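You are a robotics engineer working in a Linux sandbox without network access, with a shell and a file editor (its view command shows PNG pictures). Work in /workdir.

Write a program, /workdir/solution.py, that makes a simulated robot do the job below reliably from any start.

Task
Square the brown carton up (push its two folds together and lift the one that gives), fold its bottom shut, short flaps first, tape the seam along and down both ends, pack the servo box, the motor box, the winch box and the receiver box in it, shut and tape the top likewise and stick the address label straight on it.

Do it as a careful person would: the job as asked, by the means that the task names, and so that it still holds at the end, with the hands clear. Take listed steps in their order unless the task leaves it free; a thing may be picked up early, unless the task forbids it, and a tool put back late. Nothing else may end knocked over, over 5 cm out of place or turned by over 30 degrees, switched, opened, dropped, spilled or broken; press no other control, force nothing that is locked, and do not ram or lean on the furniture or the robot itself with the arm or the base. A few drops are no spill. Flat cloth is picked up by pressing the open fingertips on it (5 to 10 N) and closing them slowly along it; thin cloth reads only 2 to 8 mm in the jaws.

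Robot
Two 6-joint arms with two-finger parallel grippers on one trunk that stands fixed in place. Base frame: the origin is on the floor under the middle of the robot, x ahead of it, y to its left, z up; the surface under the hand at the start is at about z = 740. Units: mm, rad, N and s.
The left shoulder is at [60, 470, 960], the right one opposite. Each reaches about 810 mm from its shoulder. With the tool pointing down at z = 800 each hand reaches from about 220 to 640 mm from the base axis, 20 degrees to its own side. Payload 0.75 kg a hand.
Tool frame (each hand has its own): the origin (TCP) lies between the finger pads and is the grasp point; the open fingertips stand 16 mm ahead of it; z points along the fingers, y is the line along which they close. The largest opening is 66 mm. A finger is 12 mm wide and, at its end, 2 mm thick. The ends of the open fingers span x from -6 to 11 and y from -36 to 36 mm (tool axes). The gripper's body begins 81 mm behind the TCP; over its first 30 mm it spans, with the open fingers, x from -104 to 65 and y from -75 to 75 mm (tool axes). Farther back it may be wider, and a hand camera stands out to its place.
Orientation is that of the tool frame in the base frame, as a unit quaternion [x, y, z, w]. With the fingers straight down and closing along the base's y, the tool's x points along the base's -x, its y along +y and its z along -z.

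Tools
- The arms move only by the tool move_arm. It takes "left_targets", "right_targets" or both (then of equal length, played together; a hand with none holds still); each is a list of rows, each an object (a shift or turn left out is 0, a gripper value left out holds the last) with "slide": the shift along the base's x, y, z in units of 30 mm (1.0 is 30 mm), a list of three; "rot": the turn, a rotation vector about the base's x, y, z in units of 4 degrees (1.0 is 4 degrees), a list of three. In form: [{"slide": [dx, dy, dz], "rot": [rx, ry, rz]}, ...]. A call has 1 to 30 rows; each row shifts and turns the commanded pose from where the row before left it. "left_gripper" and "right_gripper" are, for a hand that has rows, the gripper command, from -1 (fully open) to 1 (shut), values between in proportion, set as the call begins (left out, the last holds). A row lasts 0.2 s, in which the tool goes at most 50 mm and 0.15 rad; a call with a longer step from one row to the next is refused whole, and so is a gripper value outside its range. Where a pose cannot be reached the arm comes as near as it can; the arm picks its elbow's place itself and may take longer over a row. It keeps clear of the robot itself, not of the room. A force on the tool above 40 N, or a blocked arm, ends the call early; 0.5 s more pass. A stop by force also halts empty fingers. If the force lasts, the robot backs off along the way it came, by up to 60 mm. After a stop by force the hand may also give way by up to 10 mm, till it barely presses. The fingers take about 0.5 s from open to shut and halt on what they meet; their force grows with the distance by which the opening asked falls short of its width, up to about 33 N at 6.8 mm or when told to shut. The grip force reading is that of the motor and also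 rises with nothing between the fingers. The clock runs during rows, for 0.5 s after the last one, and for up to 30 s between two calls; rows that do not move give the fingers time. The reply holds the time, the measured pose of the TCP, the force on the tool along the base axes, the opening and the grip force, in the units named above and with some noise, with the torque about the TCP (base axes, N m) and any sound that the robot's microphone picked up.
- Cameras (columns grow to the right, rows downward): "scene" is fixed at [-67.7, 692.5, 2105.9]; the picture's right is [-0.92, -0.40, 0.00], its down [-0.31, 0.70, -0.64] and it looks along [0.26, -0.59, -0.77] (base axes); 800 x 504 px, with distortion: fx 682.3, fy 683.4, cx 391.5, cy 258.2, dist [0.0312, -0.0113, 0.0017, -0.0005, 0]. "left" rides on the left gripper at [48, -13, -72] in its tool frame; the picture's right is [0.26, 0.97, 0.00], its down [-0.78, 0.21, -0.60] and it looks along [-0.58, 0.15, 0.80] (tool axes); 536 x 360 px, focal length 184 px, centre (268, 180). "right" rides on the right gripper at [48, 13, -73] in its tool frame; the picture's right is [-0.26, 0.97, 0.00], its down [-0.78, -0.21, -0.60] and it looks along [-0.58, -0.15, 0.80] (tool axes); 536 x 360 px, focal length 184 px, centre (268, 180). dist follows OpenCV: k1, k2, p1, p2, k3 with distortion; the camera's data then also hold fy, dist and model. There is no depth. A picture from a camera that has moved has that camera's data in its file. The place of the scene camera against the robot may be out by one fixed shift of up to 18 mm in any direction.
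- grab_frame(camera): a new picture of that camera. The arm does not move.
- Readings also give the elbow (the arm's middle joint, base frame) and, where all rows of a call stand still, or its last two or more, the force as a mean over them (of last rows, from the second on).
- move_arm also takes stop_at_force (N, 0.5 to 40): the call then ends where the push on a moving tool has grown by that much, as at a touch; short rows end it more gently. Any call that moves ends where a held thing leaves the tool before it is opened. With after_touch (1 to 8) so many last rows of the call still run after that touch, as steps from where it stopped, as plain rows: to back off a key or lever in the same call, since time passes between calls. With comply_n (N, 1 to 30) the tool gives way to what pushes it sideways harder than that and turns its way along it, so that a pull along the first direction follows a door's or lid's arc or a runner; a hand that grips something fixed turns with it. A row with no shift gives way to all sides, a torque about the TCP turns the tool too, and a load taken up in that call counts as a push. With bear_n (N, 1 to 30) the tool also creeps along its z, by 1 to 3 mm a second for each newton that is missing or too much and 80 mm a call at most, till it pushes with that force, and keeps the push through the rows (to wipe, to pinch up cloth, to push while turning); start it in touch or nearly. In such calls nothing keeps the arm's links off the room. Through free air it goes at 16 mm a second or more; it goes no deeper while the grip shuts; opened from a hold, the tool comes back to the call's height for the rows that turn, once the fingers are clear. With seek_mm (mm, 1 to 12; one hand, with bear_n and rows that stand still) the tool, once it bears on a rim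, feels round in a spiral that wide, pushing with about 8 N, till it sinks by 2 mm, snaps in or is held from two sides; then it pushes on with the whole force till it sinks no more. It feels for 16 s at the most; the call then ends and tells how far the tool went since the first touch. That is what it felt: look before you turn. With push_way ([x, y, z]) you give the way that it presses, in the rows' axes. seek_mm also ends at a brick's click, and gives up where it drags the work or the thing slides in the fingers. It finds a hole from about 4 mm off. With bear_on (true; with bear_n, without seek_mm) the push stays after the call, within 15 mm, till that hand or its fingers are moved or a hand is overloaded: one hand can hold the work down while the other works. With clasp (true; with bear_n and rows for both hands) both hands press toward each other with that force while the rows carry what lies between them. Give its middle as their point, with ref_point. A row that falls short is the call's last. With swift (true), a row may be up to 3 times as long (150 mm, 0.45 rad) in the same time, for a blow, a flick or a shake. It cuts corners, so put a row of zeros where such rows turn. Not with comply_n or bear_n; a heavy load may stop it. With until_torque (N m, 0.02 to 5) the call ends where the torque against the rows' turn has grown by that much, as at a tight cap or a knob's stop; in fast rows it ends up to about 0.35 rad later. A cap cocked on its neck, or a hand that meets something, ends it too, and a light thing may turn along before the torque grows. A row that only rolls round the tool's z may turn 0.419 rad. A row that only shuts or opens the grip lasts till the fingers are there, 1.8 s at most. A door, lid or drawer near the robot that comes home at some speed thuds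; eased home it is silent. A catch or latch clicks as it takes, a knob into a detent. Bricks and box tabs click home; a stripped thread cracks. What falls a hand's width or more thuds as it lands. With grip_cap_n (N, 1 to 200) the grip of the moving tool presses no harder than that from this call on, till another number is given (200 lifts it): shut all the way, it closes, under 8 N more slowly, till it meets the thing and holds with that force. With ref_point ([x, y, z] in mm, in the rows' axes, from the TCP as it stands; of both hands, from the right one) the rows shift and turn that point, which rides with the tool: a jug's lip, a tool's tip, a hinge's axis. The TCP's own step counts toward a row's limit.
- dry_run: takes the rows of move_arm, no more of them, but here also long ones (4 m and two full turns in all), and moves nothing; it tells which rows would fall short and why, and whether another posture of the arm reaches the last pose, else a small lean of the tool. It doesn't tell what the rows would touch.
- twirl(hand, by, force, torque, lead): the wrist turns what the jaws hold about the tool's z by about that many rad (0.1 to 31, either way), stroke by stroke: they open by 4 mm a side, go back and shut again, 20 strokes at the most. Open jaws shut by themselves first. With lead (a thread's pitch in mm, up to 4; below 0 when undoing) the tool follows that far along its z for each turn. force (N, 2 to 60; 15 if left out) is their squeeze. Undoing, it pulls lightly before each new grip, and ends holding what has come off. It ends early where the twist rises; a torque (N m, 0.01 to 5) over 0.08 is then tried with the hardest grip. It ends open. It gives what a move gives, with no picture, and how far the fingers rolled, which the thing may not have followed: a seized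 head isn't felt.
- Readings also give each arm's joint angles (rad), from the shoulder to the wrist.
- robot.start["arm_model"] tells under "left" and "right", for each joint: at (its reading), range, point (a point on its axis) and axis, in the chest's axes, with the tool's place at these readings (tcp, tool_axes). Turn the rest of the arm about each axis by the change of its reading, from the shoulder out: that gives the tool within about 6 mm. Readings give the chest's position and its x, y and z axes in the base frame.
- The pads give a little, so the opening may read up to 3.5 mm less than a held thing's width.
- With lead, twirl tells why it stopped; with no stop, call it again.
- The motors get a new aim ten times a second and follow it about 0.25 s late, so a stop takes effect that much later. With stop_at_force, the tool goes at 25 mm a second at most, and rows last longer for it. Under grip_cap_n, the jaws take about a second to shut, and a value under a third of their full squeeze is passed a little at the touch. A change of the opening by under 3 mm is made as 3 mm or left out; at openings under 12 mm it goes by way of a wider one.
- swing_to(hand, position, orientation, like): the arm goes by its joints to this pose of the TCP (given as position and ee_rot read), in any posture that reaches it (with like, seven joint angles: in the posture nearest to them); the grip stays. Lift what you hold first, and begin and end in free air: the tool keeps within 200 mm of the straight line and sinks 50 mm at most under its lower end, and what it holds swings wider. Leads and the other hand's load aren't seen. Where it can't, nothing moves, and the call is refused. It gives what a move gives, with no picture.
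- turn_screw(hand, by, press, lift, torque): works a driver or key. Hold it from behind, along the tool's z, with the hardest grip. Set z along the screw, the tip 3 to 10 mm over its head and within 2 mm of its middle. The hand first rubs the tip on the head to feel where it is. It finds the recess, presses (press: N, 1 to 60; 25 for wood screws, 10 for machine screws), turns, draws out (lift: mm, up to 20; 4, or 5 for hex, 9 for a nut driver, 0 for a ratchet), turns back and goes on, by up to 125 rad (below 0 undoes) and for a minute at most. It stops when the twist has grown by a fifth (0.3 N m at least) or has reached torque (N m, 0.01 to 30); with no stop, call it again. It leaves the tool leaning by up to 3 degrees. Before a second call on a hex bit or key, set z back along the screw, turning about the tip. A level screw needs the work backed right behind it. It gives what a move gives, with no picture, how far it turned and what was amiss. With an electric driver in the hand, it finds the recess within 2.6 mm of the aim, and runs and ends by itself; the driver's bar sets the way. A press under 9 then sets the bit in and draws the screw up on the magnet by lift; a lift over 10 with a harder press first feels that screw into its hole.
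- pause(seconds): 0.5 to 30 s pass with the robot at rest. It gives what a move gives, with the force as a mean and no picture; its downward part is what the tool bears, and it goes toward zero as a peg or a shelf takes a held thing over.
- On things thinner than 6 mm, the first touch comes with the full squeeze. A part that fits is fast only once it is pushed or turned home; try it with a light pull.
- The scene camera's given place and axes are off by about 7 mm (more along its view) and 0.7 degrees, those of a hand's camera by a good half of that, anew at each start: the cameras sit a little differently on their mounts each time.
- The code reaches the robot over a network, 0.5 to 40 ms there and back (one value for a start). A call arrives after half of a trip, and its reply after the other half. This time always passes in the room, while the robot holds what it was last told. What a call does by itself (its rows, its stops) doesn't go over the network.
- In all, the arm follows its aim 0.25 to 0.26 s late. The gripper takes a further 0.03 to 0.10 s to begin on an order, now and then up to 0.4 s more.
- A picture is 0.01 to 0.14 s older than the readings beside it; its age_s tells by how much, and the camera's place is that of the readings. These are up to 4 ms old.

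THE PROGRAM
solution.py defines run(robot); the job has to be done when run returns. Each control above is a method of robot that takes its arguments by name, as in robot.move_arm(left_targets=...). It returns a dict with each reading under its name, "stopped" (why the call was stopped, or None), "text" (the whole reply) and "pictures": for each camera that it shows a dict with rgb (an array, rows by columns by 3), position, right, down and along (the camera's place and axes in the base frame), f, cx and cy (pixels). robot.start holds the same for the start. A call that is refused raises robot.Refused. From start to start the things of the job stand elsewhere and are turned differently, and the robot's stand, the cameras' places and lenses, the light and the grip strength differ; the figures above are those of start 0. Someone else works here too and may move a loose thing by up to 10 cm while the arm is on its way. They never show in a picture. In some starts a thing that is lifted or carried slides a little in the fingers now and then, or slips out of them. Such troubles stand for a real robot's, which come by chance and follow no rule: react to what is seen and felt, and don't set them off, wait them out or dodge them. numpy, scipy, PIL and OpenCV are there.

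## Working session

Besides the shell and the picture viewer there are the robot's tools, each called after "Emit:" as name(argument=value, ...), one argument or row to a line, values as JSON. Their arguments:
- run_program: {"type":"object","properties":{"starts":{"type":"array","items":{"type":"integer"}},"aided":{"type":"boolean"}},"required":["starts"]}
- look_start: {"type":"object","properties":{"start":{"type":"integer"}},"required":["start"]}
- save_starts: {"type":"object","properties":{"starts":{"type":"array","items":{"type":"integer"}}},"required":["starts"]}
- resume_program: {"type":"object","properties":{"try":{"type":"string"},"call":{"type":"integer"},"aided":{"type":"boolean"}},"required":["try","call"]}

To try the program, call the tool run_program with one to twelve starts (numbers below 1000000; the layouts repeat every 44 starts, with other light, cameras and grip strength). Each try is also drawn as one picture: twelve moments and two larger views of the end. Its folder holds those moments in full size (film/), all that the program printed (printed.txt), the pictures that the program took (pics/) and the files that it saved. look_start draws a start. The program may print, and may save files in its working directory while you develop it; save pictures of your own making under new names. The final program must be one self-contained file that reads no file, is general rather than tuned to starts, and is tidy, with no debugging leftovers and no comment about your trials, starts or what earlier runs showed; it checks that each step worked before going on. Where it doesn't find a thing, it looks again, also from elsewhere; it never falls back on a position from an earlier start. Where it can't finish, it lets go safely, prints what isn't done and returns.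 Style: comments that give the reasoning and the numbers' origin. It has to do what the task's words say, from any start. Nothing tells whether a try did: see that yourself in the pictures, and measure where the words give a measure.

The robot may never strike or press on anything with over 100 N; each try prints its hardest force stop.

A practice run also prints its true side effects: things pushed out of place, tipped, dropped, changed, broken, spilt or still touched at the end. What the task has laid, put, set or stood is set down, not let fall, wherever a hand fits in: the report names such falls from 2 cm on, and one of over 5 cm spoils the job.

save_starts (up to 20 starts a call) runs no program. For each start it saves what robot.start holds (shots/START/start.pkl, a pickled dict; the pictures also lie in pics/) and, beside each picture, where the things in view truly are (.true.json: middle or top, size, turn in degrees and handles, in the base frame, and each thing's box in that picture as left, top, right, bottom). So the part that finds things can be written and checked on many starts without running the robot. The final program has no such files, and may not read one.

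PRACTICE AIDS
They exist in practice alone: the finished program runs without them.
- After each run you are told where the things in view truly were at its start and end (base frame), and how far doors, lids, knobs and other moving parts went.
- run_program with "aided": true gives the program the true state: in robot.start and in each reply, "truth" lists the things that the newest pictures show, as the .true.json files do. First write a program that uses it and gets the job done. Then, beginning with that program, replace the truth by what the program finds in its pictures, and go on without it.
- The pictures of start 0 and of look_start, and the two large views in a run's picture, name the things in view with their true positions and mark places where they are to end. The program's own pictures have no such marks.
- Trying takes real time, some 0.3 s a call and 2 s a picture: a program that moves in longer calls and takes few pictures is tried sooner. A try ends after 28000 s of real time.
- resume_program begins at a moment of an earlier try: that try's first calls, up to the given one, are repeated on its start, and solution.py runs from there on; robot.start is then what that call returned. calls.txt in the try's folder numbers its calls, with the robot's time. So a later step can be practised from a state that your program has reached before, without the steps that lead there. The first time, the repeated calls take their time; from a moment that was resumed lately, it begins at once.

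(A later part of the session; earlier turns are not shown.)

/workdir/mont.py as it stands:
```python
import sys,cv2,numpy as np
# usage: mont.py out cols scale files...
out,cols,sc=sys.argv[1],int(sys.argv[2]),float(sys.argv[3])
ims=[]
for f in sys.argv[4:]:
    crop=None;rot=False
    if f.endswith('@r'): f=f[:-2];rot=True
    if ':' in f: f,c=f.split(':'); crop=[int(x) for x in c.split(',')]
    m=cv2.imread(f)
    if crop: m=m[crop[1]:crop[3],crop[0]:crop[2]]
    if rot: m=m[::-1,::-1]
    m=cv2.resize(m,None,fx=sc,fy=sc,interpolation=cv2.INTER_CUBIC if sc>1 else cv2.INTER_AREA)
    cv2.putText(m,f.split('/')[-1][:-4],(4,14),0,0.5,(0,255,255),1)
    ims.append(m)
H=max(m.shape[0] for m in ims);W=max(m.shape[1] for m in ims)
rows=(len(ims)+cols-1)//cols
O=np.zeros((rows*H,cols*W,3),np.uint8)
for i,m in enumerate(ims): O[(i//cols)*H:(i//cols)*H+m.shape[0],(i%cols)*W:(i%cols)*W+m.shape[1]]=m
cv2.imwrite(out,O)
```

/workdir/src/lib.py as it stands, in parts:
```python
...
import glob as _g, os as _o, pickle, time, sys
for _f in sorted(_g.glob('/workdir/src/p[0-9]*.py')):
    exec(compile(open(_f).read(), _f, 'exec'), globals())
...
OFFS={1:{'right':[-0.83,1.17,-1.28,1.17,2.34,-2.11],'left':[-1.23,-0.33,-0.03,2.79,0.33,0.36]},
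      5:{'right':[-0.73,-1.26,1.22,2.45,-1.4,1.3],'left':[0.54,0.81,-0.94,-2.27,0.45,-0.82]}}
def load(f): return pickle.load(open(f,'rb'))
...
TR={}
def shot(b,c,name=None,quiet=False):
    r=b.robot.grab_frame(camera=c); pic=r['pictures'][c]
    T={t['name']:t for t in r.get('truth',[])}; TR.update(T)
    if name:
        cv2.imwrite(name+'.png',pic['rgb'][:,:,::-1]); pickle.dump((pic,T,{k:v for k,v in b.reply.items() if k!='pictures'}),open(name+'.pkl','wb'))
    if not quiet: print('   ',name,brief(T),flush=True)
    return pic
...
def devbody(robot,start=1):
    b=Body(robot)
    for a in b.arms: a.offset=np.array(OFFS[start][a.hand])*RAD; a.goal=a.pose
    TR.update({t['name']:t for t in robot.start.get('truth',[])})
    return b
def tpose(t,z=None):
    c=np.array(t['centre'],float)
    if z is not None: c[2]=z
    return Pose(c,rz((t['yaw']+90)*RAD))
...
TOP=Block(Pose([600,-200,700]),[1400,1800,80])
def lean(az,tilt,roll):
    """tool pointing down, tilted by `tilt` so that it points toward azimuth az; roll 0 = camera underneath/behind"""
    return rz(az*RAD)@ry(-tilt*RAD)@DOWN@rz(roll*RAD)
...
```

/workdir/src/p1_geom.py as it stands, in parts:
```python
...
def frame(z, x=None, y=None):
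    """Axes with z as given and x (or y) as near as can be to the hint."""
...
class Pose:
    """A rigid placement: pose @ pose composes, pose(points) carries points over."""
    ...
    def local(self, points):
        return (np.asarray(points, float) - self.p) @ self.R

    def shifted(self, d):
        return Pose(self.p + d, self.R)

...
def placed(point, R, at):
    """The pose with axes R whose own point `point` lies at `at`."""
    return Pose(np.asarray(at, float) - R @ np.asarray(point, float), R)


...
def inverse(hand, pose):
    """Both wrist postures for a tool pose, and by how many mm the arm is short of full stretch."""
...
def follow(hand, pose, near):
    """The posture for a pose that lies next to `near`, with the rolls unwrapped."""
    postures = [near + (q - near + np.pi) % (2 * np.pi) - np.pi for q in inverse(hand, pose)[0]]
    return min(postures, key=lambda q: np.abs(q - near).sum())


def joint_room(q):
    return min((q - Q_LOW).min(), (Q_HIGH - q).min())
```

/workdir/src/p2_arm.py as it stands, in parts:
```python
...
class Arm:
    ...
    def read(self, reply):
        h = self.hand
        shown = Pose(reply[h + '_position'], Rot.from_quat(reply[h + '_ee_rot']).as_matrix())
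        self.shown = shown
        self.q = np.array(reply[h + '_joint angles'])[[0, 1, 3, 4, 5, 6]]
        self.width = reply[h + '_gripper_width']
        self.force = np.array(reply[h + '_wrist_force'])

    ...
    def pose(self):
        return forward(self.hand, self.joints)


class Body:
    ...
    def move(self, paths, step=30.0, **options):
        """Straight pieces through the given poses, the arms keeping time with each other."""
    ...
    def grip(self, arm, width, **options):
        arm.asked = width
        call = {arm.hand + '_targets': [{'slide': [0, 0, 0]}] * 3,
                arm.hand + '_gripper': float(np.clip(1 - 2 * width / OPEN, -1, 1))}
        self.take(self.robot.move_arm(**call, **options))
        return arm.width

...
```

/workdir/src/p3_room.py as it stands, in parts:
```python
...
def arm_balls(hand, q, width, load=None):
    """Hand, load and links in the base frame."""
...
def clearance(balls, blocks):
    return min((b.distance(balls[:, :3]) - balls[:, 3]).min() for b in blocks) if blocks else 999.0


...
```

View /workdir/v/m.png

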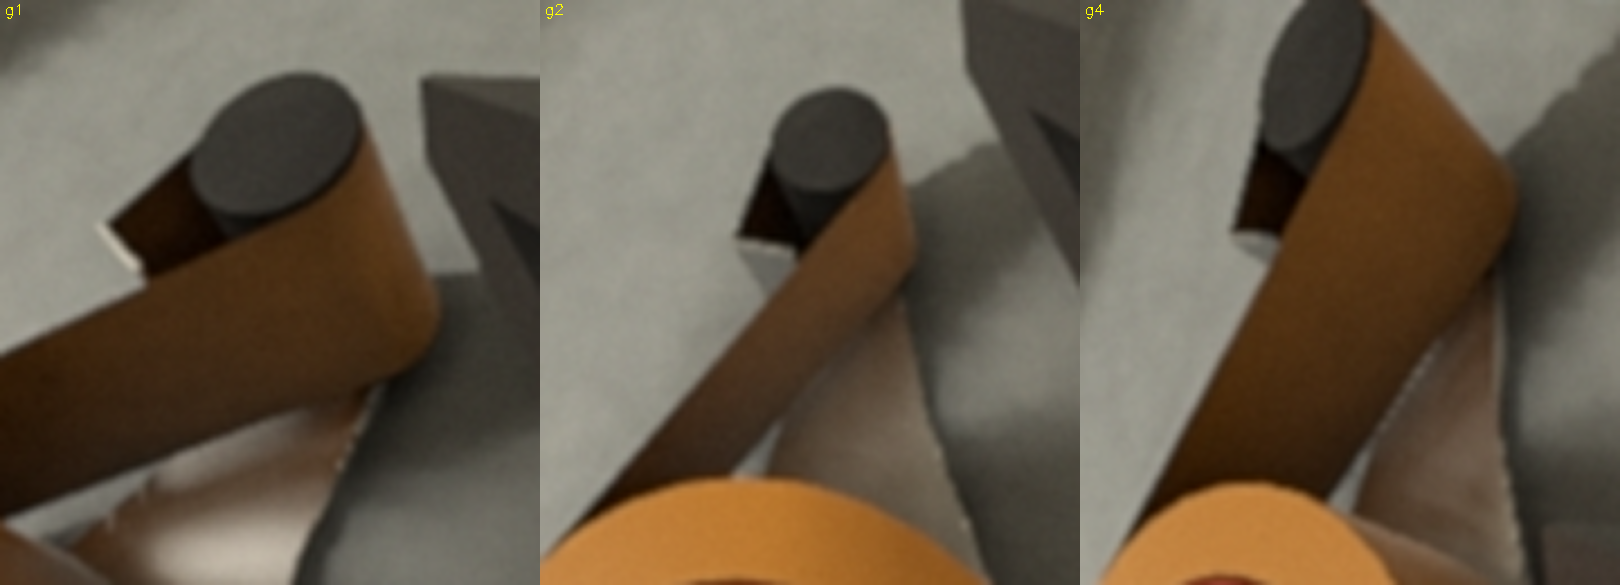

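```bash
cd /workdir; cat >> src/lib.py <<'EOF'
def campose(pic): return Pose(pic['position'],np.column_stack([pic['right'],pic['down'],pic['along']]))
def truecam(f,hand='right',start=1):
    pic,T,rep=load(f)
    a=Arm(hand); a.offset=np.array(OFFS[start][hand])*RAD; a.read(rep)
    return pic,a.pose@a.shown.inv()@campose(pic),a,T
def rectify(pic,cam,plane,x0,x1,y0,y1,s=3,step=20):
    """view of plane (its x to the right, y up)"""
    u,v=np.meshgrid(np.arange(x0,x1,1/s),np.arange(y1,y0,-1/s))
    P=cam.local(plane(np.stack([u,v,0*u],-1)))
    z=np.where(P[...,2]>1,P[...,2],1e-3)
    m=cv2.remap(np.ascontiguousarray(pic['rgb'][:,:,::-1]),(pic['f']*P[...,0]/z+pic['cx']).astype('f4'),(pic['f']*P[...,1]/z+pic['cy']).astype('f4'),cv2.INTER_CUBIC)
    o=m.copy()
    for x in range(int(np.ceil(x0/step))*step,int(x1),step): cv2.line(o,(int((x-x0)*s),0),(int((x-x0)*s),9999),(0,255,0),1); cv2.putText(m,str(x),(int((x-x0)*s),12),0,.4,(0,255,255)); cv2.putText(o,str(x),(int((x-x0)*s),12),0,.4,(0,255,255))
    for y in range(int(np.ceil(y0/step))*step,int(y1),step): cv2.line(o,(0,int((y1-y)*s)),(9999,int((y1-y)*s)),(0,255,0),1); cv2.putText(m,str(y),(0,int((y1-y)*s)),0,.4,(0,255,255)); cv2.putText(o,str(y),(0,int((y1-y)*s)),0,.4,(0,255,255))
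    return cv2.addWeighted(m,.75,o,.25,0)
EOF
cat > /tmp/a.py <<'EOF'
import sys; sys.path.insert(0,'/workdir/src')
from lib import *
ims=[]
for i,z in ((2,795),(3,795),(3,783),(1,795),(1,742),(4,742)):
    pic,cam,a,T=truecam(f'runs/012_start1/g{i}.pkl')
    G=Pose([467,-516,z],rz(4*RAD))
    m=rectify(pic,cam,G,-170,170,-75,80,2.4); cv2.putText(m,f'g{i} z{z}',(40,40),0,.6,(255,255,255)); ims.append(m)
cv2.imwrite('v/m.png',np.vstack([np.hstack(ims[i:i+2]) for i in (0,2,4)]))
EOF
python3 /tmp/a.py
```

```text
(no output)
```

View /workdir/v/m.png

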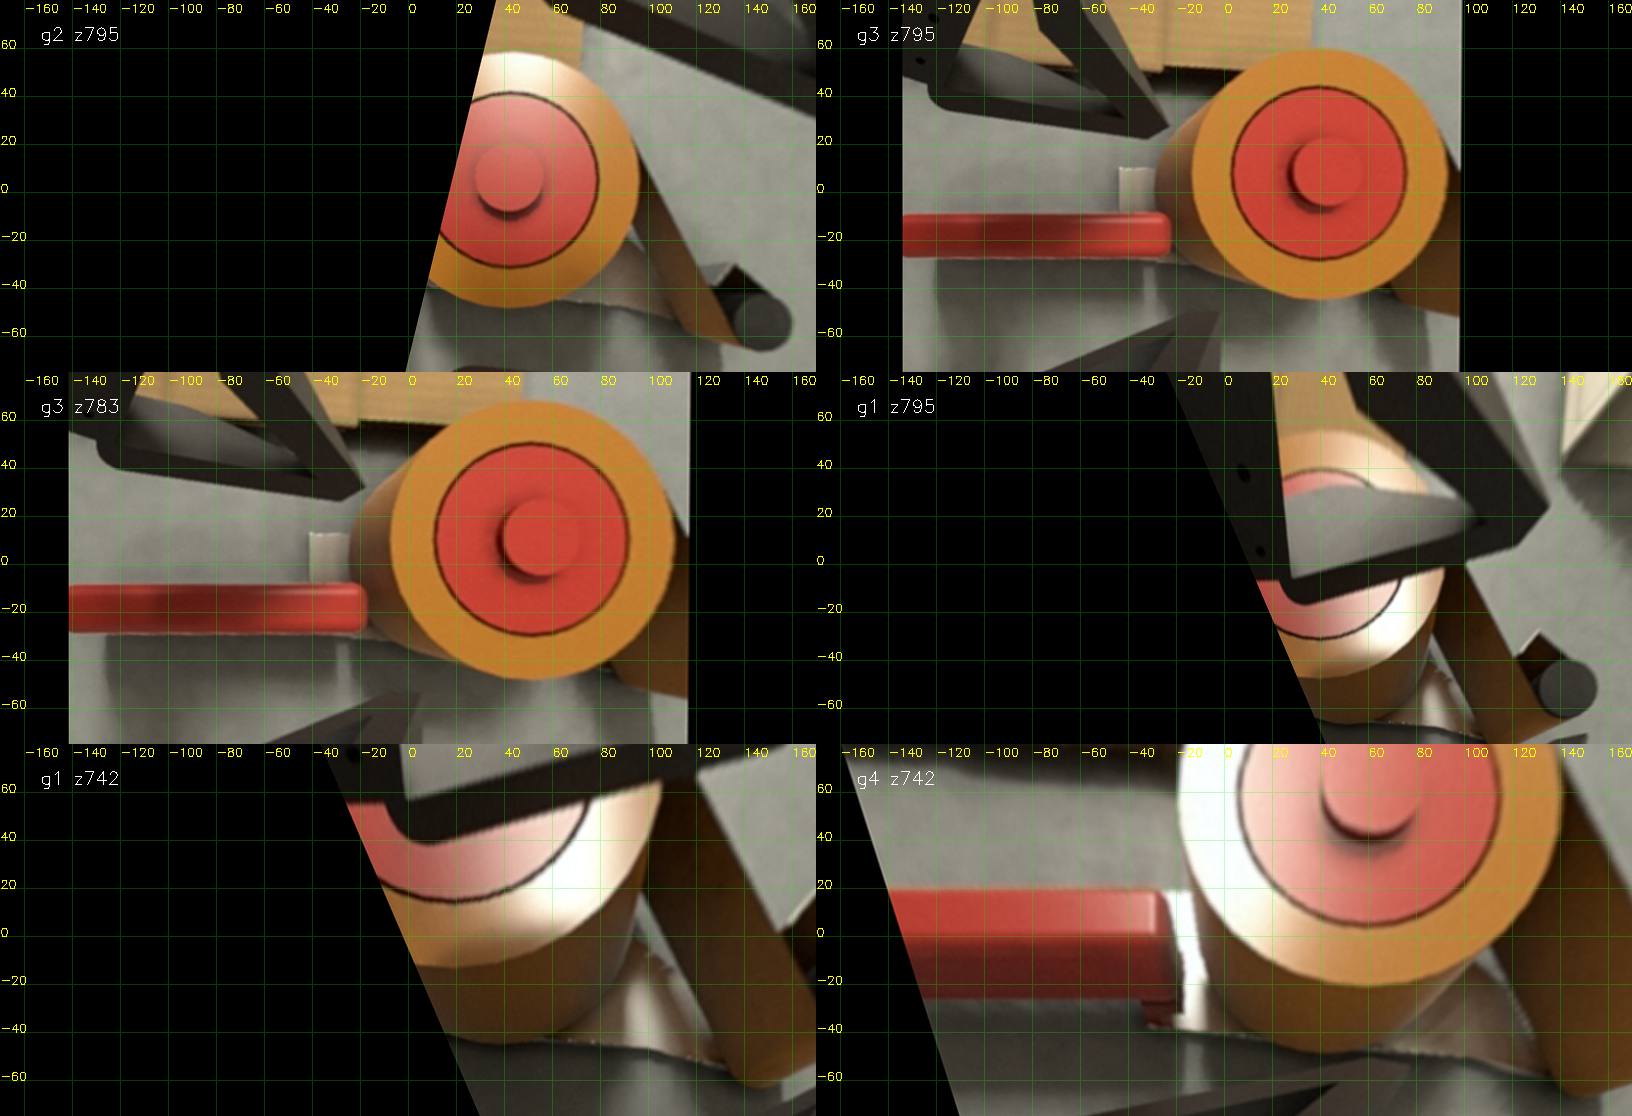

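```bash
cd /workdir
cat >> src/lib.py <<'EOF'
def nomcam(hand):
    s=SIDE[hand]
    return Pose([48,-13*s,-72.5],frame([-0.58,0.15*s,0.8],x=vec(0.26*s,0.97,0)))
def lookat(b,arm,at,eye,blocks=(),rolls=range(0,360,15)):
    best=None
    for roll in rolls:
        P=Pose(eye,frame(np.array(at,float)-eye,y=-Z)@rz(roll*RAD))@nomcam(arm.hand).inv()
        q=follow(arm.hand,P,arm.joints)
        if inverse(arm.hand,P)[1]>10 and joint_room(q)>.15 and clearance(arm_balls(arm.hand,q,66),list(blocks)+[TOP])>8:
            d=np.abs(q-arm.joints).sum()
            if best is None or d<best[0]: best=(d,P)
    return best and best[1]
def raw(b,name):
    for t in b.reply.get('truth',[]):
        if name in t['name']: print('     ',{k:v for k,v in t.items() if k!='box'})
def extra(b):
    for l in b.reply['text'].split('\n'):
        if not l.startswith(('left','right','chest','time_s')): print('   >>',l)
EOF
cat > solution.py <<'EOF'
import sys; sys.path.insert(0,'/workdir/src')
from lib import *
def run(robot):
    b=devbody(robot); L,Rt=b.left,b.right
    C=tpose(TR['brown carton'],740)
    G=Pose([467,-516,769],rz(4*RAD))
    R0=G.R@DOWN
    g=vec(-92,-18.5,4)
    P=Pose(G(g),R0)
    RL=lean(-80,50,180)
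    b.move({Rt:[P.shifted([0,0,80])],L:[placed([2,0,16],RL,C([-100,90,120]))]},grips={Rt:50,L:0})
    b.go(Rt,P.shifted([0,0,30]),within=2); b.go(Rt,P,within=2,step=10)
    print('w',b.grip(Rt,0)); shot(b,'right','a0',True)
    tip=vec(150,-50,-29)
    def arc(phi): return Pose(G(tip+ry(phi*RAD)@(g-tip)),R0)
    for ph in (15,30,45,60,72):
        b.go(Rt,arc(ph-7),arc(ph),step=15); print(ph,Rt.width,Rt.force); raw(b,'gun')
    shot(b,'scene','a1',True)
    b.go(Rt,arc(72).shifted([0,0,60]),step=15); shot(b,'right','a2',True); raw(b,'gun')
    H=Pose(C([10,0,330]),DOWN)
    b.go(Rt,H,step=15,within=2); shot(b,'right','a3',True); shot(b,'left','a4',True);shot(b,'scene','a5',True); raw(b,'gun'); print(Rt.width,Rt.force,Rt.pose.p)
EOF
```

```text
(no output)
```

Emit:
run_program(
  starts=[1],
  aided=true,
)

```text
start 1: the program ran to its end; ended at 26 s after 22 calls; force stops 0; side effects: post gun is still touched; picture: runs/013_start1/film.png
truly, at the start (base frame, mm): brown carton middle [395.0, -148.0, 742.0], turned -90.0 degrees; servo box middle [289.0, 159.0, 765.0], turned -96.0 degrees; brown carton inside top [350.0, -148.0, 828.0], turned -90.0 degrees; motor box middle [279.0, 59.0, 769.0], turned -96.0 degrees; winch box middle [382.0, 149.0, 767.0], turned -96.0 degrees; receiver box middle [372.0, 50.0, 761.0], turned -96.0 degrees; address label middle [519.0, 82.0, 815.0], turned -90.0 degrees; goods board middle [331.0, 104.0, 744.0], turned -96.0 degrees; brown carton back wall middle [395.0, -318.0, 752.0], turned to 178.0 degrees (shut 90.0, open 0.0); brown carton back bottom flap middle [301.0, -318.0, 752.0], turned to 0.0 degrees (shut 90.0, open 0.0); brown carton left wall middle [395.0, -113.0, 749.0], turned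 to 2.0 degrees (shut 90.0, open 0.0); brown carton front bottom flap middle [301.0, -148.0, 742.0], turned to 0.0 degrees (shut 90.0, open 0.0); brown carton left bottom flap middle [305.0, -113.0, 749.0], turned to 0.0 degrees (shut 90.0, open 0.0); brown carton right wall middle [395.0, -353.0, 745.0], turned to 2.0 degrees (shut 90.0, open 0.0); brown carton right bottom flap middle [305.0, -353.0, 745.0], turned to -0.0 degrees (shut 90.0, open 0.0); brown carton back top flap middle [489.0, -318.0, 752.0], turned to 0.0 degrees (shut 90.0, open 0.0)
truly, at the end (base frame, mm): brown carton middle [395.0, -148.0, 742.0], turned -90.0 degrees; brown carton inside top [350.0, -148.0, 828.0], turned -90.0 degrees; motor box middle [279.0, 59.0, 769.0], turned -96.0 degrees; winch box middle [382.0, 149.0, 767.0], turned -96.0 degrees; receiver box middle [372.0, 50.0, 761.0], turned -96.0 degrees; address label middle [519.0, 82.0, 815.0], turned -90.0 degrees; red tape gun middle [460.0, -133.0, 989.0], turned 1.0 degrees; brown carton left bottom flap middle [305.0, -113.0, 749.0], turned to 0.0 degrees (shut 90.0, open 0.0); brown carton front bottom flap middle [301.0, -148.0, 742.0], turned to 0.0 degrees (shut 90.0, open 0.0); brown carton left wall middle [395.0, -113.0, 749.0], turned to 2.0 degrees (shut 90.0, open 0.0); goods board middle [331.0, 104.0, 744.0], turned -96.0 degrees; brown carton left top flap middle [485.0, -113.0, 749.0], turned to 0.0 degrees (shut 90.0, open 0.0); brown carton front top flap middle [489.0, -148.0, 742.0], turned to 0.0 degrees (shut 90.0, open 0.0); label feeder middle [545.0, 82.0, 777.0], turned -90.0 degrees; brown carton back bottom flap middle [301.0, -318.0, 752.0], turned to 0.0 degrees (shut 90.0, open 0.0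); brown carton back wall middle [395.0, -318.0, 752.0], turned to 178.0 degrees (shut 90.0, open 0.0)
truly, parts that move: brown carton back wall turns from 90 (shut) to 0 (open) degrees: 178 at the start, 178 to 178 on the way, 178 at the end; brown carton back bottom flap turns from 90 (shut) to 0 (open) degrees: 0 at the start, 0 to 0 on the way, 0 at the end; brown carton left wall turns from 90 (shut) to 0 (open) degrees: 2 at the start, 2 to 2 on the way, 2 at the end; brown carton front bottom flap turns from 90 (shut) to 0 (open) degrees: 0 at the start, 0 to 0 on the way, 0 at the end; brown carton left bottom flap turns from 90 (shut) to 0 (open) degrees: 0 at the start, 0 to 0 on the way, 0 at the end; brown carton right wall turns from 90 (shut) to 0 (open) degrees: 2 at the start, 2 to 2 on the way, 2 at the end; brown carton right bottom flap turns from 90 (shut) to 0 (open) degrees: -0 at the start, -0 to -0 on the way, -0 at the end; brown carton back top flap turns from 90 (shut) to 0 (open) degrees: 0 at the start, 0 to 0 on the way, 0 at the end
w 21.8
15 21.8 [ -0.1  -0.2 -10.8]
      {'name': 'red tape gun', 'centre': [478.0, -511.0, 803.0], 'size': [307.0, 125.0, 58.0], 'yaw': 4.0, 'tilt': 14, 'foot_top_z': [738.0, 867.0], 'handles': [[389.0, -534.0, 825.0]]}
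30 21.8 [-0.4 -0.4 -9.5]
      {'name': 'red tape gun', 'centre': [506.0, -511.0, 836.0], 'size': [307.0, 125.0, 58.0], 'yaw': 4.0, 'tilt': 29, 'foot_top_z': [737.0, 936.0], 'handles': [[426.0, -535.0, 882.0]]}
45 21.8 [-10.8   0.   -4.5]
      {'name': 'red tape gun', 'centre': [538.0, -510.0, 862.0], 'size': [307.0, 125.0, 58.0], 'yaw': 4.0, 'tilt': 44, 'foot_top_z': [735.0, 989.0], 'handles': [[472.0, -532.0, 927.0]]}
60 21.8 [-13.2   1.1  -6.4]
      {'name': 'red tape gun', 'centre': [580.0, -506.0, 880.0], 'size': [307.0, 125.0, 58.0], 'yaw': 4.0, 'tilt': 55, 'foot_top_z': [738.0, 1022.0], 'handles': [[527.0, -527.0, 956.0]]}
72 21.8 [-17.    1.2  -7.2]
      {'name': 'red tape gun', 'centre': [630.0, -503.0, 893.0], 'size': [307.0, 125.0, 58.0], 'yaw': 4.0, 'tilt': 56, 'foot_top_z': [750.0, 1037.0], 'handles': [[579.0, -524.0, 971.0]]}
      {'name': 'red tape gun', 'centre': [633.0, -502.0, 951.0], 'size': [307.0, 125.0, 58.0], 'yaw': 5.0, 'tilt': 56, 'foot_top_z': [807.0, 1095.0], 'handles': [[582.0, -524.0, 1029.0]]}
      {'name': 'red tape gun', 'centre': [460.0, -133.0, 989.0], 'size': [307.0, 125.0, 58.0], 'yaw': 1.0, 'tilt': 56, 'foot_top_z': [845.0, 1132.0], 'handles': [[407.0, -151.0, 1066.0]]}
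21.8 [ 1.5  2.3 -9.9] [ 405.9 -149.1 1070.7]
```

```bash
cd /workdir; R=runs/013_start1; python3 mont.py v/m.png 3 1.0 $R/a0.png $R/a2.png $R/a3.png $R/a4.png $R/a1.png:150,0,700,360 $R/a5.png:150,0,700,360
```

```text
(no output)
```

View /workdir/v/m.png

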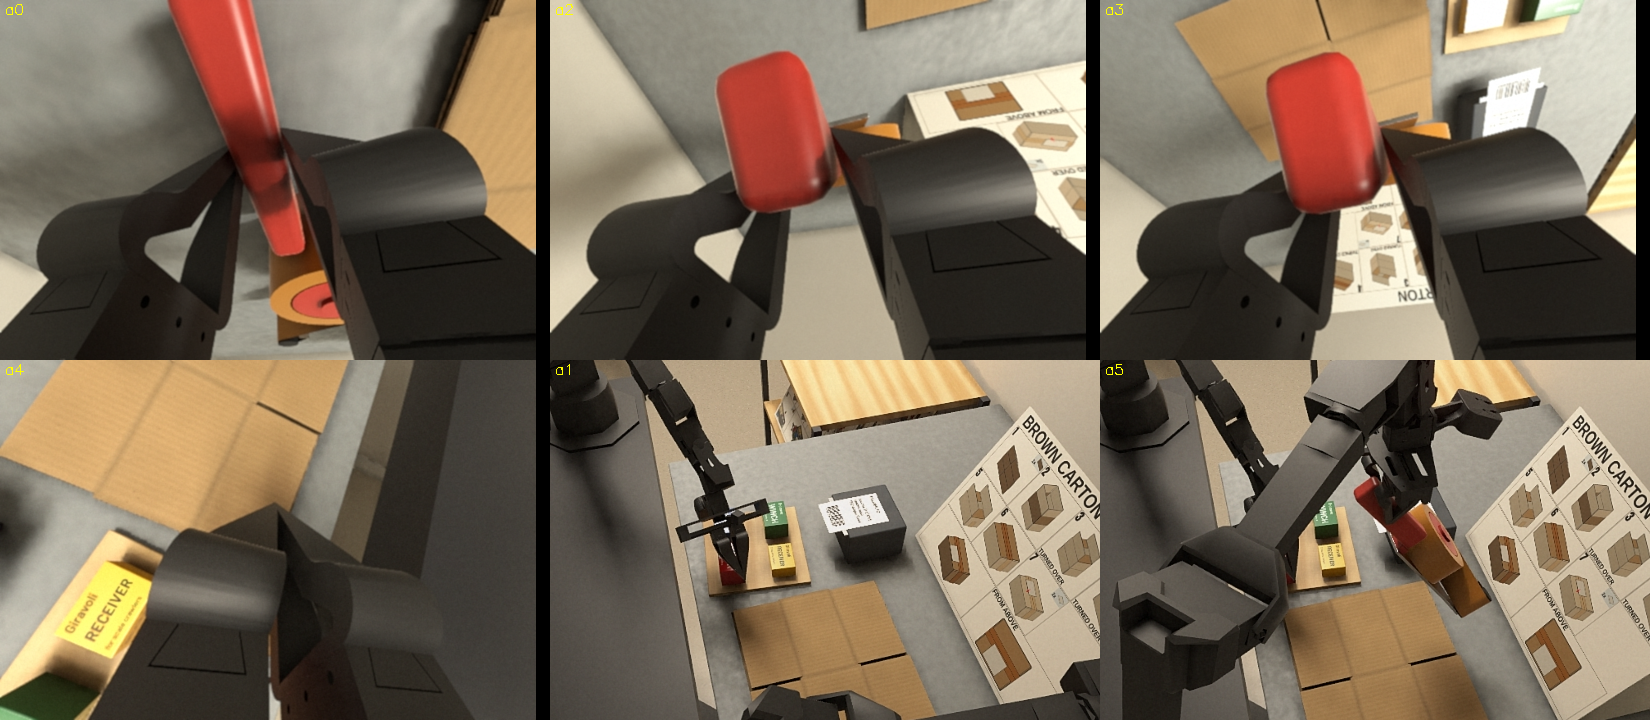

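```bash
cd /workdir; cat >> src/lib.py <<'EOF'
ROLLER=vec(141.5,-50.5,0)
def gunR(beta,yaw=0):
    be=beta*RAD
    return rz(yaw*RAD)@np.column_stack([vec(0,np.cos(be),-np.sin(be)),vec(0,np.sin(be),np.cos(be)),X])
def names(b): print('     ',[t['name'].replace('brown carton','') for t in b.reply.get('truth',[])])
EOF
cat > solution.py <<'EOF'
import sys; sys.path.insert(0,'/workdir/src')
from lib import *
def run(robot):
    b=devbody(robot); L,Rt=b.left,b.right
    C=Pose([395,-148,740])
    GH=Rt.pose.inv()@Pose([460,-133,989],rz(1*RAD)@ry(56*RAD))
    print(GH.p,GH.R)
    tool=lambda be,at: placed(ROLLER,gunR(be),C(at))@GH.inv()
    RL=lean(-80,50,180)
    b.go(L,placed([2,0,16],RL,C([-100,100,20])),within=2); b.go(L,placed([2,0,16],RL,C([-100,100,2])),press=[L],step=8)
    b.go(Rt,tool(90,[10,60,100]),tool(60,[10,60,50]),within=2,step=20); raw(b,'gun')
    shot(b,'left','b0',True)
    for z in (30,22,14):
        b.go(Rt,tool(60,[10,60,z]),step=5,press=[Rt]); print(z,Rt.force,Rt.pose.p-Rt.goal.p); extra(b)
    raw(b,'gun'); shot(b,'left','b1',True)
    for y in (0,-60,-120):
        b.go(Rt,tool(60,[10,y,14]),step=10,press=[Rt]); print(y,Rt.force,Rt.pose.p-Rt.goal.p,Rt.width); extra(b); raw(b,'gun')
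    shot(b,'left','b2',True); shot(b,'scene','b3',True); names(b)
    b.go(Rt,tool(60,[10,-150,70]),step=10); print(y,Rt.force,Rt.pose.p-Rt.goal.p,Rt.width); extra(b)
    shot(b,'left','b4',True); shot(b,'scene','b5',True); names(b)
EOF
```

```text
(no output)
```

Emit:
resume_program(
  try="013_start1",
  call=19,
  aided=true,
)

```text
start 1: the program ran to its end; ended at 46 s after 23 calls; force stops 1, the hardest at 48 N; side effects: post gun is still touched; post motor is still touched; picture: runs/014_start1/film.png
truly, at the start (base frame, mm): brown carton middle [395.0, -148.0, 742.0], turned -90.0 degrees; servo box middle [289.0, 159.0, 765.0], turned -96.0 degrees; brown carton inside top [350.0, -148.0, 828.0], turned -90.0 degrees; motor box middle [279.0, 59.0, 769.0], turned -96.0 degrees; winch box middle [382.0, 149.0, 767.0], turned -96.0 degrees; receiver box middle [372.0, 50.0, 761.0], turned -96.0 degrees; address label middle [519.0, 82.0, 815.0], turned -90.0 degrees; goods board middle [331.0, 104.0, 744.0], turned -96.0 degrees; brown carton back wall middle [395.0, -318.0, 752.0], turned to 178.0 degrees (shut 90.0, open 0.0); brown carton back bottom flap middle [301.0, -318.0, 752.0], turned to 0.0 degrees (shut 90.0, open 0.0); brown carton left wall middle [395.0, -113.0, 749.0], turned to 2.0 degrees (shut 90.0, open 0.0); brown carton front bottom flap middle [301.0, -148.0, 742.0], turned to 0.0 degrees (shut 90.0, open 0.0); brown carton left bottom flap middle [305.0, -113.0, 749.0], turned to 0.0 degrees (shut 90.0, open 0.0); brown carton right wall middle [395.0, -353.0, 745.0], turned to 2.0 degrees (shut 90.0, open 0.0); brown carton right bottom flap middle [305.0, -353.0, 745.0], turned to -0.0 degrees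 (shut 90.0, open 0.0); brown carton back top flap middle [489.0, -318.0, 752.0], turned to 0.0 degrees (shut 90.0, open 0.0)
truly, at the end (base frame, mm): brown carton middle [395.0, -148.0, 742.0], turned -90.0 degrees; servo box middle [291.0, 141.0, 782.0], turned 73.0 degrees; brown carton inside top [350.0, -148.0, 828.0], turned -90.0 degrees; motor box middle [286.0, 46.0, 775.0], turned -88.0 degrees; winch box middle [382.0, 150.0, 767.0], turned -96.0 degrees; receiver box middle [373.0, 50.0, 761.0], turned -96.0 degrees; address label middle [519.0, 82.0, 815.0], turned -90.0 degrees; brown carton left bottom flap middle [305.0, -113.0, 749.0], turned to 0.0 degrees (shut 90.0, open 0.0); brown carton front bottom flap middle [301.0, -148.0, 742.0], turned to 0.0 degrees (shut 90.0, open 0.0); brown carton left wall middle [395.0, -113.0, 749.0], turned to 2.0 degrees (shut 90.0, open 0.0); red tape gun middle [403.0, -321.0, 974.0], turned 91.0 degrees; goods board middle [331.0, 105.0, 744.0], turned -96.0 degrees; brown carton left top flap middle [485.0, -113.0, 749.0], turned to 0.0 degrees (shut 90.0, open 0.0); brown carton front top flap middle [489.0, -148.0, 742.0], turned to 0.0 degrees (shut 90.0, open 0.0); brown carton back bottom flap middle [301.0, -318.0, 752.0], turned to 0.0 degrees (shut 90.0, open 0.0); label feeder middle [545.0, 82.0, 777.0], turned -90.0 degrees
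truly, parts that move: brown carton back wall turns from 90 (shut) to 0 (open) degrees: 178 at the start, 178 to 178 on the way, 178 at the end; brown carton back bottom flap turns from 90 (shut) to 0 (open) degrees: 0 at the start, 0 to 0 on the way, 0 at the end; brown carton left wall turns from 90 (shut) to 0 (open) degrees: 2 at the start, 2 to 2 on the way, 2 at the end; brown carton front bottom flap turns from 90 (shut) to 0 (open) degrees: 0 at the start, 0 to 0 on the way, 0 at the end; brown carton left bottom flap turns from 90 (shut) to 0 (open) degrees: 0 at the start, 0 to 0 on the way, 0 at the end; brown carton right wall turns from 90 (shut) to 0 (open) degrees: 2 at the start, 2 to 2 on the way, 2 at the end; brown carton right bottom flap turns from 90 (shut) to 0 (open) degrees: -0 at the start, -0 to -0 on the way, -0 at the end; brown carton back top flap turns from 90 (shut) to 0 (open) degrees: 0 at the start, 0 to 0 on the way, 0 at the end
[-54.3  15.4  81.7] [[-0.6  0.  -0.8]
 [ 0.   1.   0. ]
 [ 0.8  0.  -0.6]]
      {'name': 'red tape gun', 'centre': [402.0, -112.0, 941.0], 'size': [307.0, 125.0, 58.0], 'yaw': 92.0, 'tilt': 91, 'foot_top_z': [777.0, 1106.0], 'handles': [[403.0, -173.0, 1014.0]]}
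30 [ 4.2  2.4 -0.9] [-3.2 -2.5 -3.4]
   >> stops so far: 1, the hardest at 48 N
22 [5.1 0.9 0.3] [-2.4 -2.   1.6]
   >> stops so far: 1, the hardest at 48 N
14 [3.7 0.9 1.4] [-3.1 -1.7  4.4]
   >> stops so far: 1, the hardest at 48 N
      {'name': 'red tape gun', 'centre': [398.0, -113.0, 909.0], 'size': [307.0, 125.0, 58.0], 'yaw': 92.0, 'tilt': 91, 'foot_top_z': [745.0, 1074.0], 'handles': [[399.0, -175.0, 981.0]]}
0 [14.9  5.7 -5.4] [-4.4 -2.5  5.4] 21.8
   >> stops so far: 1, the hardest at 48 N
      {'name': 'red tape gun', 'centre': [396.0, -173.0, 911.0], 'size': [307.0, 125.0, 58.0], 'yaw': 92.0, 'tilt': 91, 'foot_top_z': [747.0, 1075.0], 'handles': [[398.0, -236.0, 982.0]]}
-60 [14.5  3.4 -5.4] [-3.1 -0.8  7.1] 21.8
   >> stops so far: 1, the hardest at 48 N
      {'name': 'red tape gun', 'centre': [397.0, -230.0, 913.0], 'size': [307.0, 125.0, 58.0], 'yaw': 92.0, 'tilt': 92, 'foot_top_z': [748.0, 1077.0], 'handles': [[399.0, -294.0, 984.0]]}
-120 [14.4  2.7 -5.2] [-5.7 -1.1  7. ] 21.8
   >> stops so far: 1, the hardest at 48 N
      {'name': 'red tape gun', 'centre': [395.0, -290.0, 913.0], 'size': [307.0, 125.0, 58.0], 'yaw': 92.0, 'tilt': 91, 'foot_top_z': [749.0, 1077.0], 'handles': [[397.0, -353.0, 984.0]]}
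      ['', ' inside', 'motor box', 'winch box', 'receiver box', 'address label', ' left bottom flap', ' front bottom flap', ' left wall', 'red tape gun', 'goods board', ' left top flap', ' front top flap', ' back wall', ' right wall', ' back top flap']
-120 [ 0.9  0.3 -9.3] [ 1.  -2.3 12.2] 21.8
   >> stops so far: 1, the hardest at 48 N
      ['', 'servo box', ' inside', 'motor box', 'winch box', 'receiver box', 'address label', ' left bottom flap', ' front bottom flap', ' left wall', 'red tape gun', 'goods board', ' left top flap', ' front top flap', ' back bottom flap', 'label feeder']
```

```bash
cd /workdir; R=runs/014_start1; python3 mont.py v/m.png 3 1.0 $R/b1.png $R/b2.png $R/b4.png $R/b3.png:150,144,700,504 $R/b5.png:150,144,700,504 $R/film/11*.png
```

```text
(no output)
```

View /workdir/v/m.png

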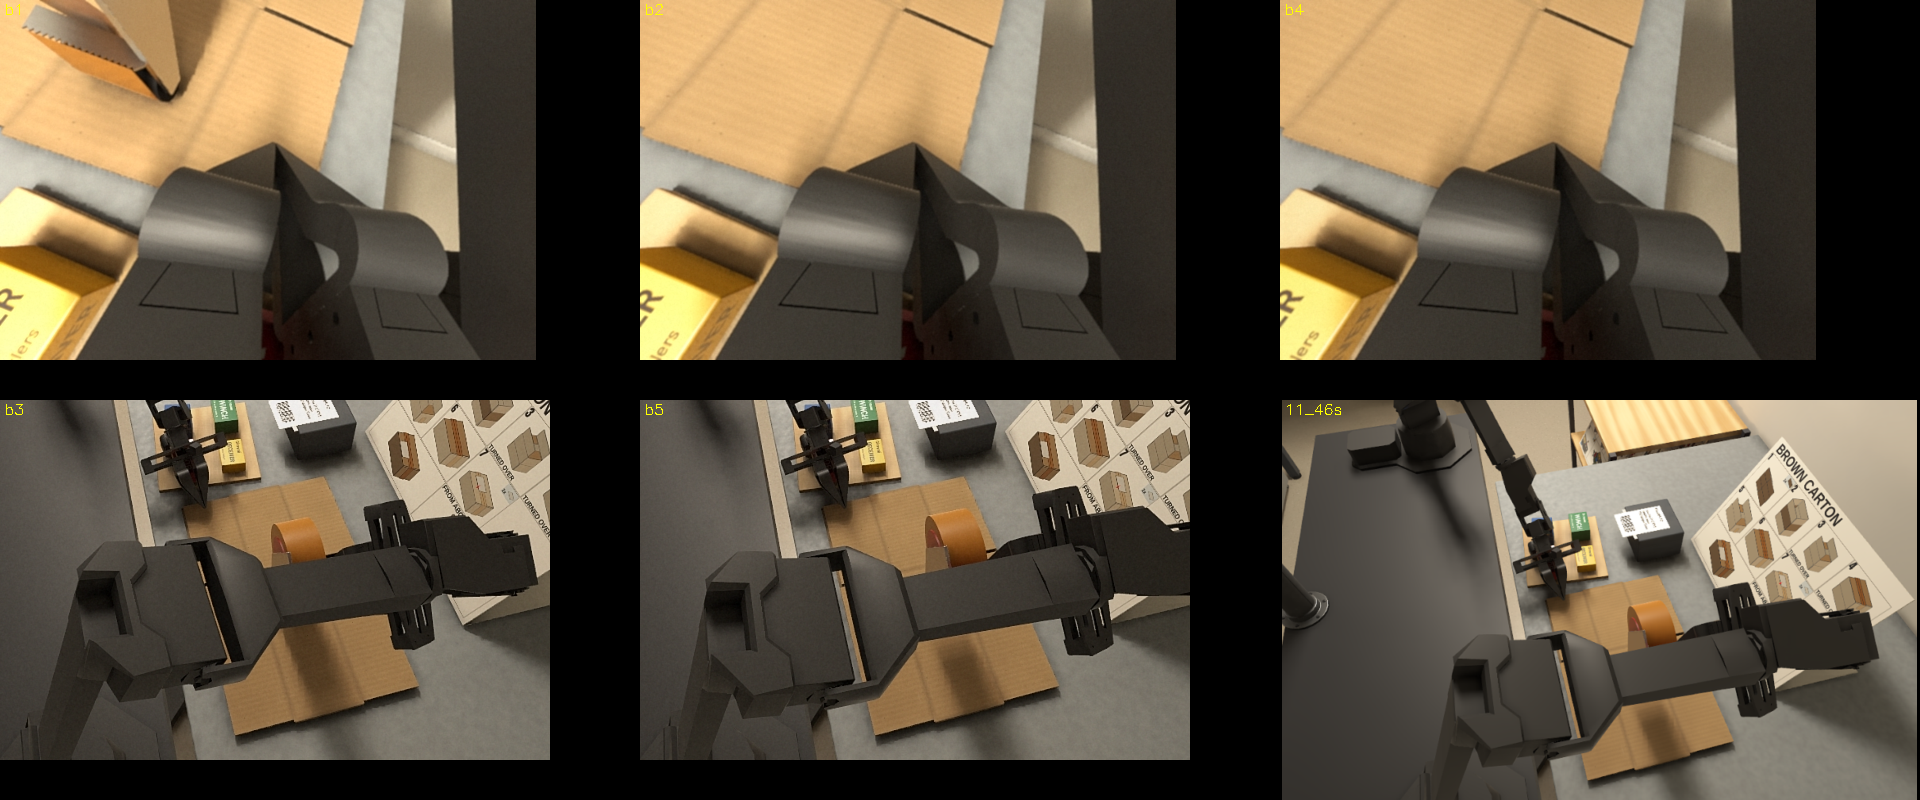

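```bash
cd /workdir; cat > solution.py <<'EOF'
import sys; sys.path.insert(0,'/workdir/src')
from lib import *
def run(robot):
    b=devbody(robot); L,Rt=b.left,b.right
    C=Pose([395,-148,740])
    GH=Rt.pose.inv()@Pose([460,-133,989],rz(1*RAD)@ry(56*RAD))
    tool=lambda be,at: placed(ROLLER,gunR(be),C(at))@GH.inv()
    RL=lean(-80,35,0)
    b.go(Rt,tool(90,[10,0,100]),tool(60,[10,0,50]),within=2,step=20)
    b.go(L,L.pose.shifted([0,0,80]),placed([2,0,16],RL,C([-100,95,150])),placed([2,0,16],RL,C([-100,95,25])),within=2); b.go(L,placed([2,0,16],RL,C([-100,95,2])),press=[L],step=8); extra(b)
    for z in (22,10,0,-10):
        b.go(Rt,tool(60,[10,30,z]),step=5,press=[Rt]); print(z,Rt.force,Rt.pose.p-Rt.goal.p); extra(b)
    raw(b,'gun'); shot(b,'left','b1',True)
    for y in (0,-60,-120):
        b.go(Rt,tool(60,[10,y,-10]),step=10,press=[Rt]); print(y,Rt.force,Rt.pose.p-Rt.goal.p,Rt.width); extra(b); raw(b,'gun')
    shot(b,'left','b2',True); shot(b,'scene','b3',True); names(b)
    b.go(Rt,tool(60,[10,-150,70]),step=10); print(y,Rt.force,Rt.pose.p-Rt.goal.p,Rt.width); extra(b)
    shot(b,'left','b4',True); shot(b,'scene','b5',True); names(b)
EOF
```

```text
(no output)
```

Emit:
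resume_program(
  try="013_start1",
  call=19,
  aided=true,
)

```text
start 1: the program ran to its end; ended at 50 s after 25 calls; force stops 0; side effects: post gun is still touched; picture: runs/015_start1/film.png
truly, at the start (base frame, mm): brown carton middle [395.0, -148.0, 742.0], turned -90.0 degrees; servo box middle [289.0, 159.0, 765.0], turned -96.0 degrees; brown carton inside top [350.0, -148.0, 828.0], turned -90.0 degrees; motor box middle [279.0, 59.0, 769.0], turned -96.0 degrees; winch box middle [382.0, 149.0, 767.0], turned -96.0 degrees; receiver box middle [372.0, 50.0, 761.0], turned -96.0 degrees; address label middle [519.0, 82.0, 815.0], turned -90.0 degrees; goods board middle [331.0, 104.0, 744.0], turned -96.0 degrees; brown carton back wall middle [395.0, -318.0, 752.0], turned to 178.0 degrees (shut 90.0, open 0.0); brown carton back bottom flap middle [301.0, -318.0, 752.0], turned to 0.0 degrees (shut 90.0, open 0.0); brown carton left wall middle [395.0, -113.0, 749.0], turned to 2.0 degrees (shut 90.0, open 0.0); brown carton front bottom flap middle [301.0, -148.0, 742.0], turned to 0.0 degrees (shut 90.0, open 0.0); brown carton left bottom flap middle [305.0, -113.0, 749.0], turned to 0.0 degrees (shut 90.0, open 0.0); brown carton right wall middle [395.0, -353.0, 745.0], turned to 2.0 degrees (shut 90.0, open 0.0); brown carton right bottom flap middle [305.0, -353.0, 745.0], turned to -0.0 degrees (shut 90.0, open 0.0); brown carton back top flap middle [489.0, -318.0, 752.0], turned to 0.0 degrees (shut 90.0, open 0.0)
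truly, at the end (base frame, mm): brown carton middle [395.0, -148.0, 742.0], turned -90.0 degrees; servo box middle [289.0, 159.0, 765.0], turned -96.0 degrees; brown carton inside top [350.0, -148.0, 828.0], turned -90.0 degrees; motor box middle [279.0, 59.0, 769.0], turned -96.0 degrees; winch box middle [382.0, 149.0, 767.0], turned -96.0 degrees; receiver box middle [372.0, 50.0, 761.0], turned -96.0 degrees; address label middle [519.0, 82.0, 815.0], turned -90.0 degrees; red tape gun middle [401.0, -321.0, 968.0], turned 92.0 degrees; brown carton left bottom flap middle [305.0, -113.0, 749.0], turned to 0.0 degrees (shut 90.0, open 0.0); brown carton front bottom flap middle [301.0, -148.0, 742.0], turned to 0.0 degrees (shut 90.0, open 0.0); brown carton left wall middle [395.0, -113.0, 749.0], turned to 2.0 degrees (shut 90.0, open 0.0); goods board middle [331.0, 104.0, 744.0], turned -96.0 degrees; brown carton left top flap middle [485.0, -113.0, 749.0], turned to 0.0 degrees (shut 90.0, open 0.0); brown carton front top flap middle [489.0, -148.0, 742.0], turned to 0.0 degrees (shut 90.0, open 0.0); brown carton back wall middle [395.0, -318.0, 752.0], turned to 178.0 degrees (shut 90.0, open 0.0); brown carton right wall middle [395.0, -353.0, 745.0], turned to 2.0 degrees (shut 90.0, open 0.0)
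truly, parts that move: brown carton back wall turns from 90 (shut) to 0 (open) degrees: 178 at the start, 178 to 178 on the way, 178 at the end; brown carton back bottom flap turns from 90 (shut) to 0 (open) degrees: 0 at the start, 0 to 0 on the way, 0 at the end; brown carton left wall turns from 90 (shut) to 0 (open) degrees: 2 at the start, 2 to 2 on the way, 2 at the end; brown carton front bottom flap turns from 90 (shut) to 0 (open) degrees: 0 at the start, 0 to 0 on the way, 0 at the end; brown carton left bottom flap turns from 90 (shut) to 0 (open) degrees: 0 at the start, 0 to 0 on the way, 0 at the end; brown carton right wall turns from 90 (shut) to 0 (open) degrees: 2 at the start, 2 to 2 on the way, 2 at the end; brown carton right bottom flap turns from 90 (shut) to 0 (open) degrees: -0 at the start, -0 to -0 on the way, -0 at the end; brown carton back top flap turns from 90 (shut) to 0 (open) degrees: 0 at the start, 0 to 0 on the way, 0 at the end
22 [-10.   -4.2  -4.7] [-4.3 -1.8  1.5]
10 [5.5 1.5 7.9] [-5.4  0.4  5.7]
0 [3.3 0.7 9.4] [-4.7  2.2 12.7]
-10 [ 3.4 -0.5 10.2] [-5.6  2.3 14.3]
      {'name': 'red tape gun', 'centre': [396.0, -132.0, 904.0], 'size': [307.0, 125.0, 58.0], 'yaw': 91.0, 'tilt': 90, 'foot_top_z': [744.0, 1064.0], 'handles': [[398.0, -202.0, 968.0]]}
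0 [11.9  6.8  3.4] [-7.   1.5 13.5] 22.6
      {'name': 'red tape gun', 'centre': [393.0, -161.0, 905.0], 'size': [307.0, 125.0, 58.0], 'yaw': 92.0, 'tilt': 91, 'foot_top_z': [745.0, 1064.0], 'handles': [[396.0, -232.0, 967.0]]}
-60 [10.7  4.3  2.1] [-7.5  2.7 14.3] 22.6
      {'name': 'red tape gun', 'centre': [393.0, -219.0, 906.0], 'size': [307.0, 125.0, 58.0], 'yaw': 93.0, 'tilt': 91, 'foot_top_z': [747.0, 1065.0], 'handles': [[396.0, -291.0, 968.0]]}
-120 [10.7  2.3  2.6] [-7.9  3.5 15.1] 22.6
      {'name': 'red tape gun', 'centre': [392.0, -277.0, 907.0], 'size': [307.0, 125.0, 58.0], 'yaw': 93.0, 'tilt': 92, 'foot_top_z': [748.0, 1066.0], 'handles': [[395.0, -349.0, 968.0]]}
      ['', ' inside', 'motor box', 'winch box', 'receiver box', 'address label', 'red tape gun', ' left bottom flap', ' front bottom flap', ' left wall', 'goods board', ' back wall', ' right wall', ' back top flap', ' right top flap', ' back bottom flap']
-120 [ 0.   1.  -9.4] [-1.2 -1.6  7. ] 21.8
      ['', 'servo box', ' inside', 'motor box', 'winch box', 'receiver box', 'address label', 'red tape gun', ' left bottom flap', ' front bottom flap', ' left wall', 'goods board', ' left top flap', ' front top flap', ' back wall', ' right wall']
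```

```bash
cd /workdir; R=$(ls -d runs/* | tail -1); python3 mont.py v/m.png 3 1.0 $R/b1.png $R/b2.png $R/b4.png $R/b3.png:150,144,700,504 $R/b5.png:150,144,700,504
```

```text
(no output)
```

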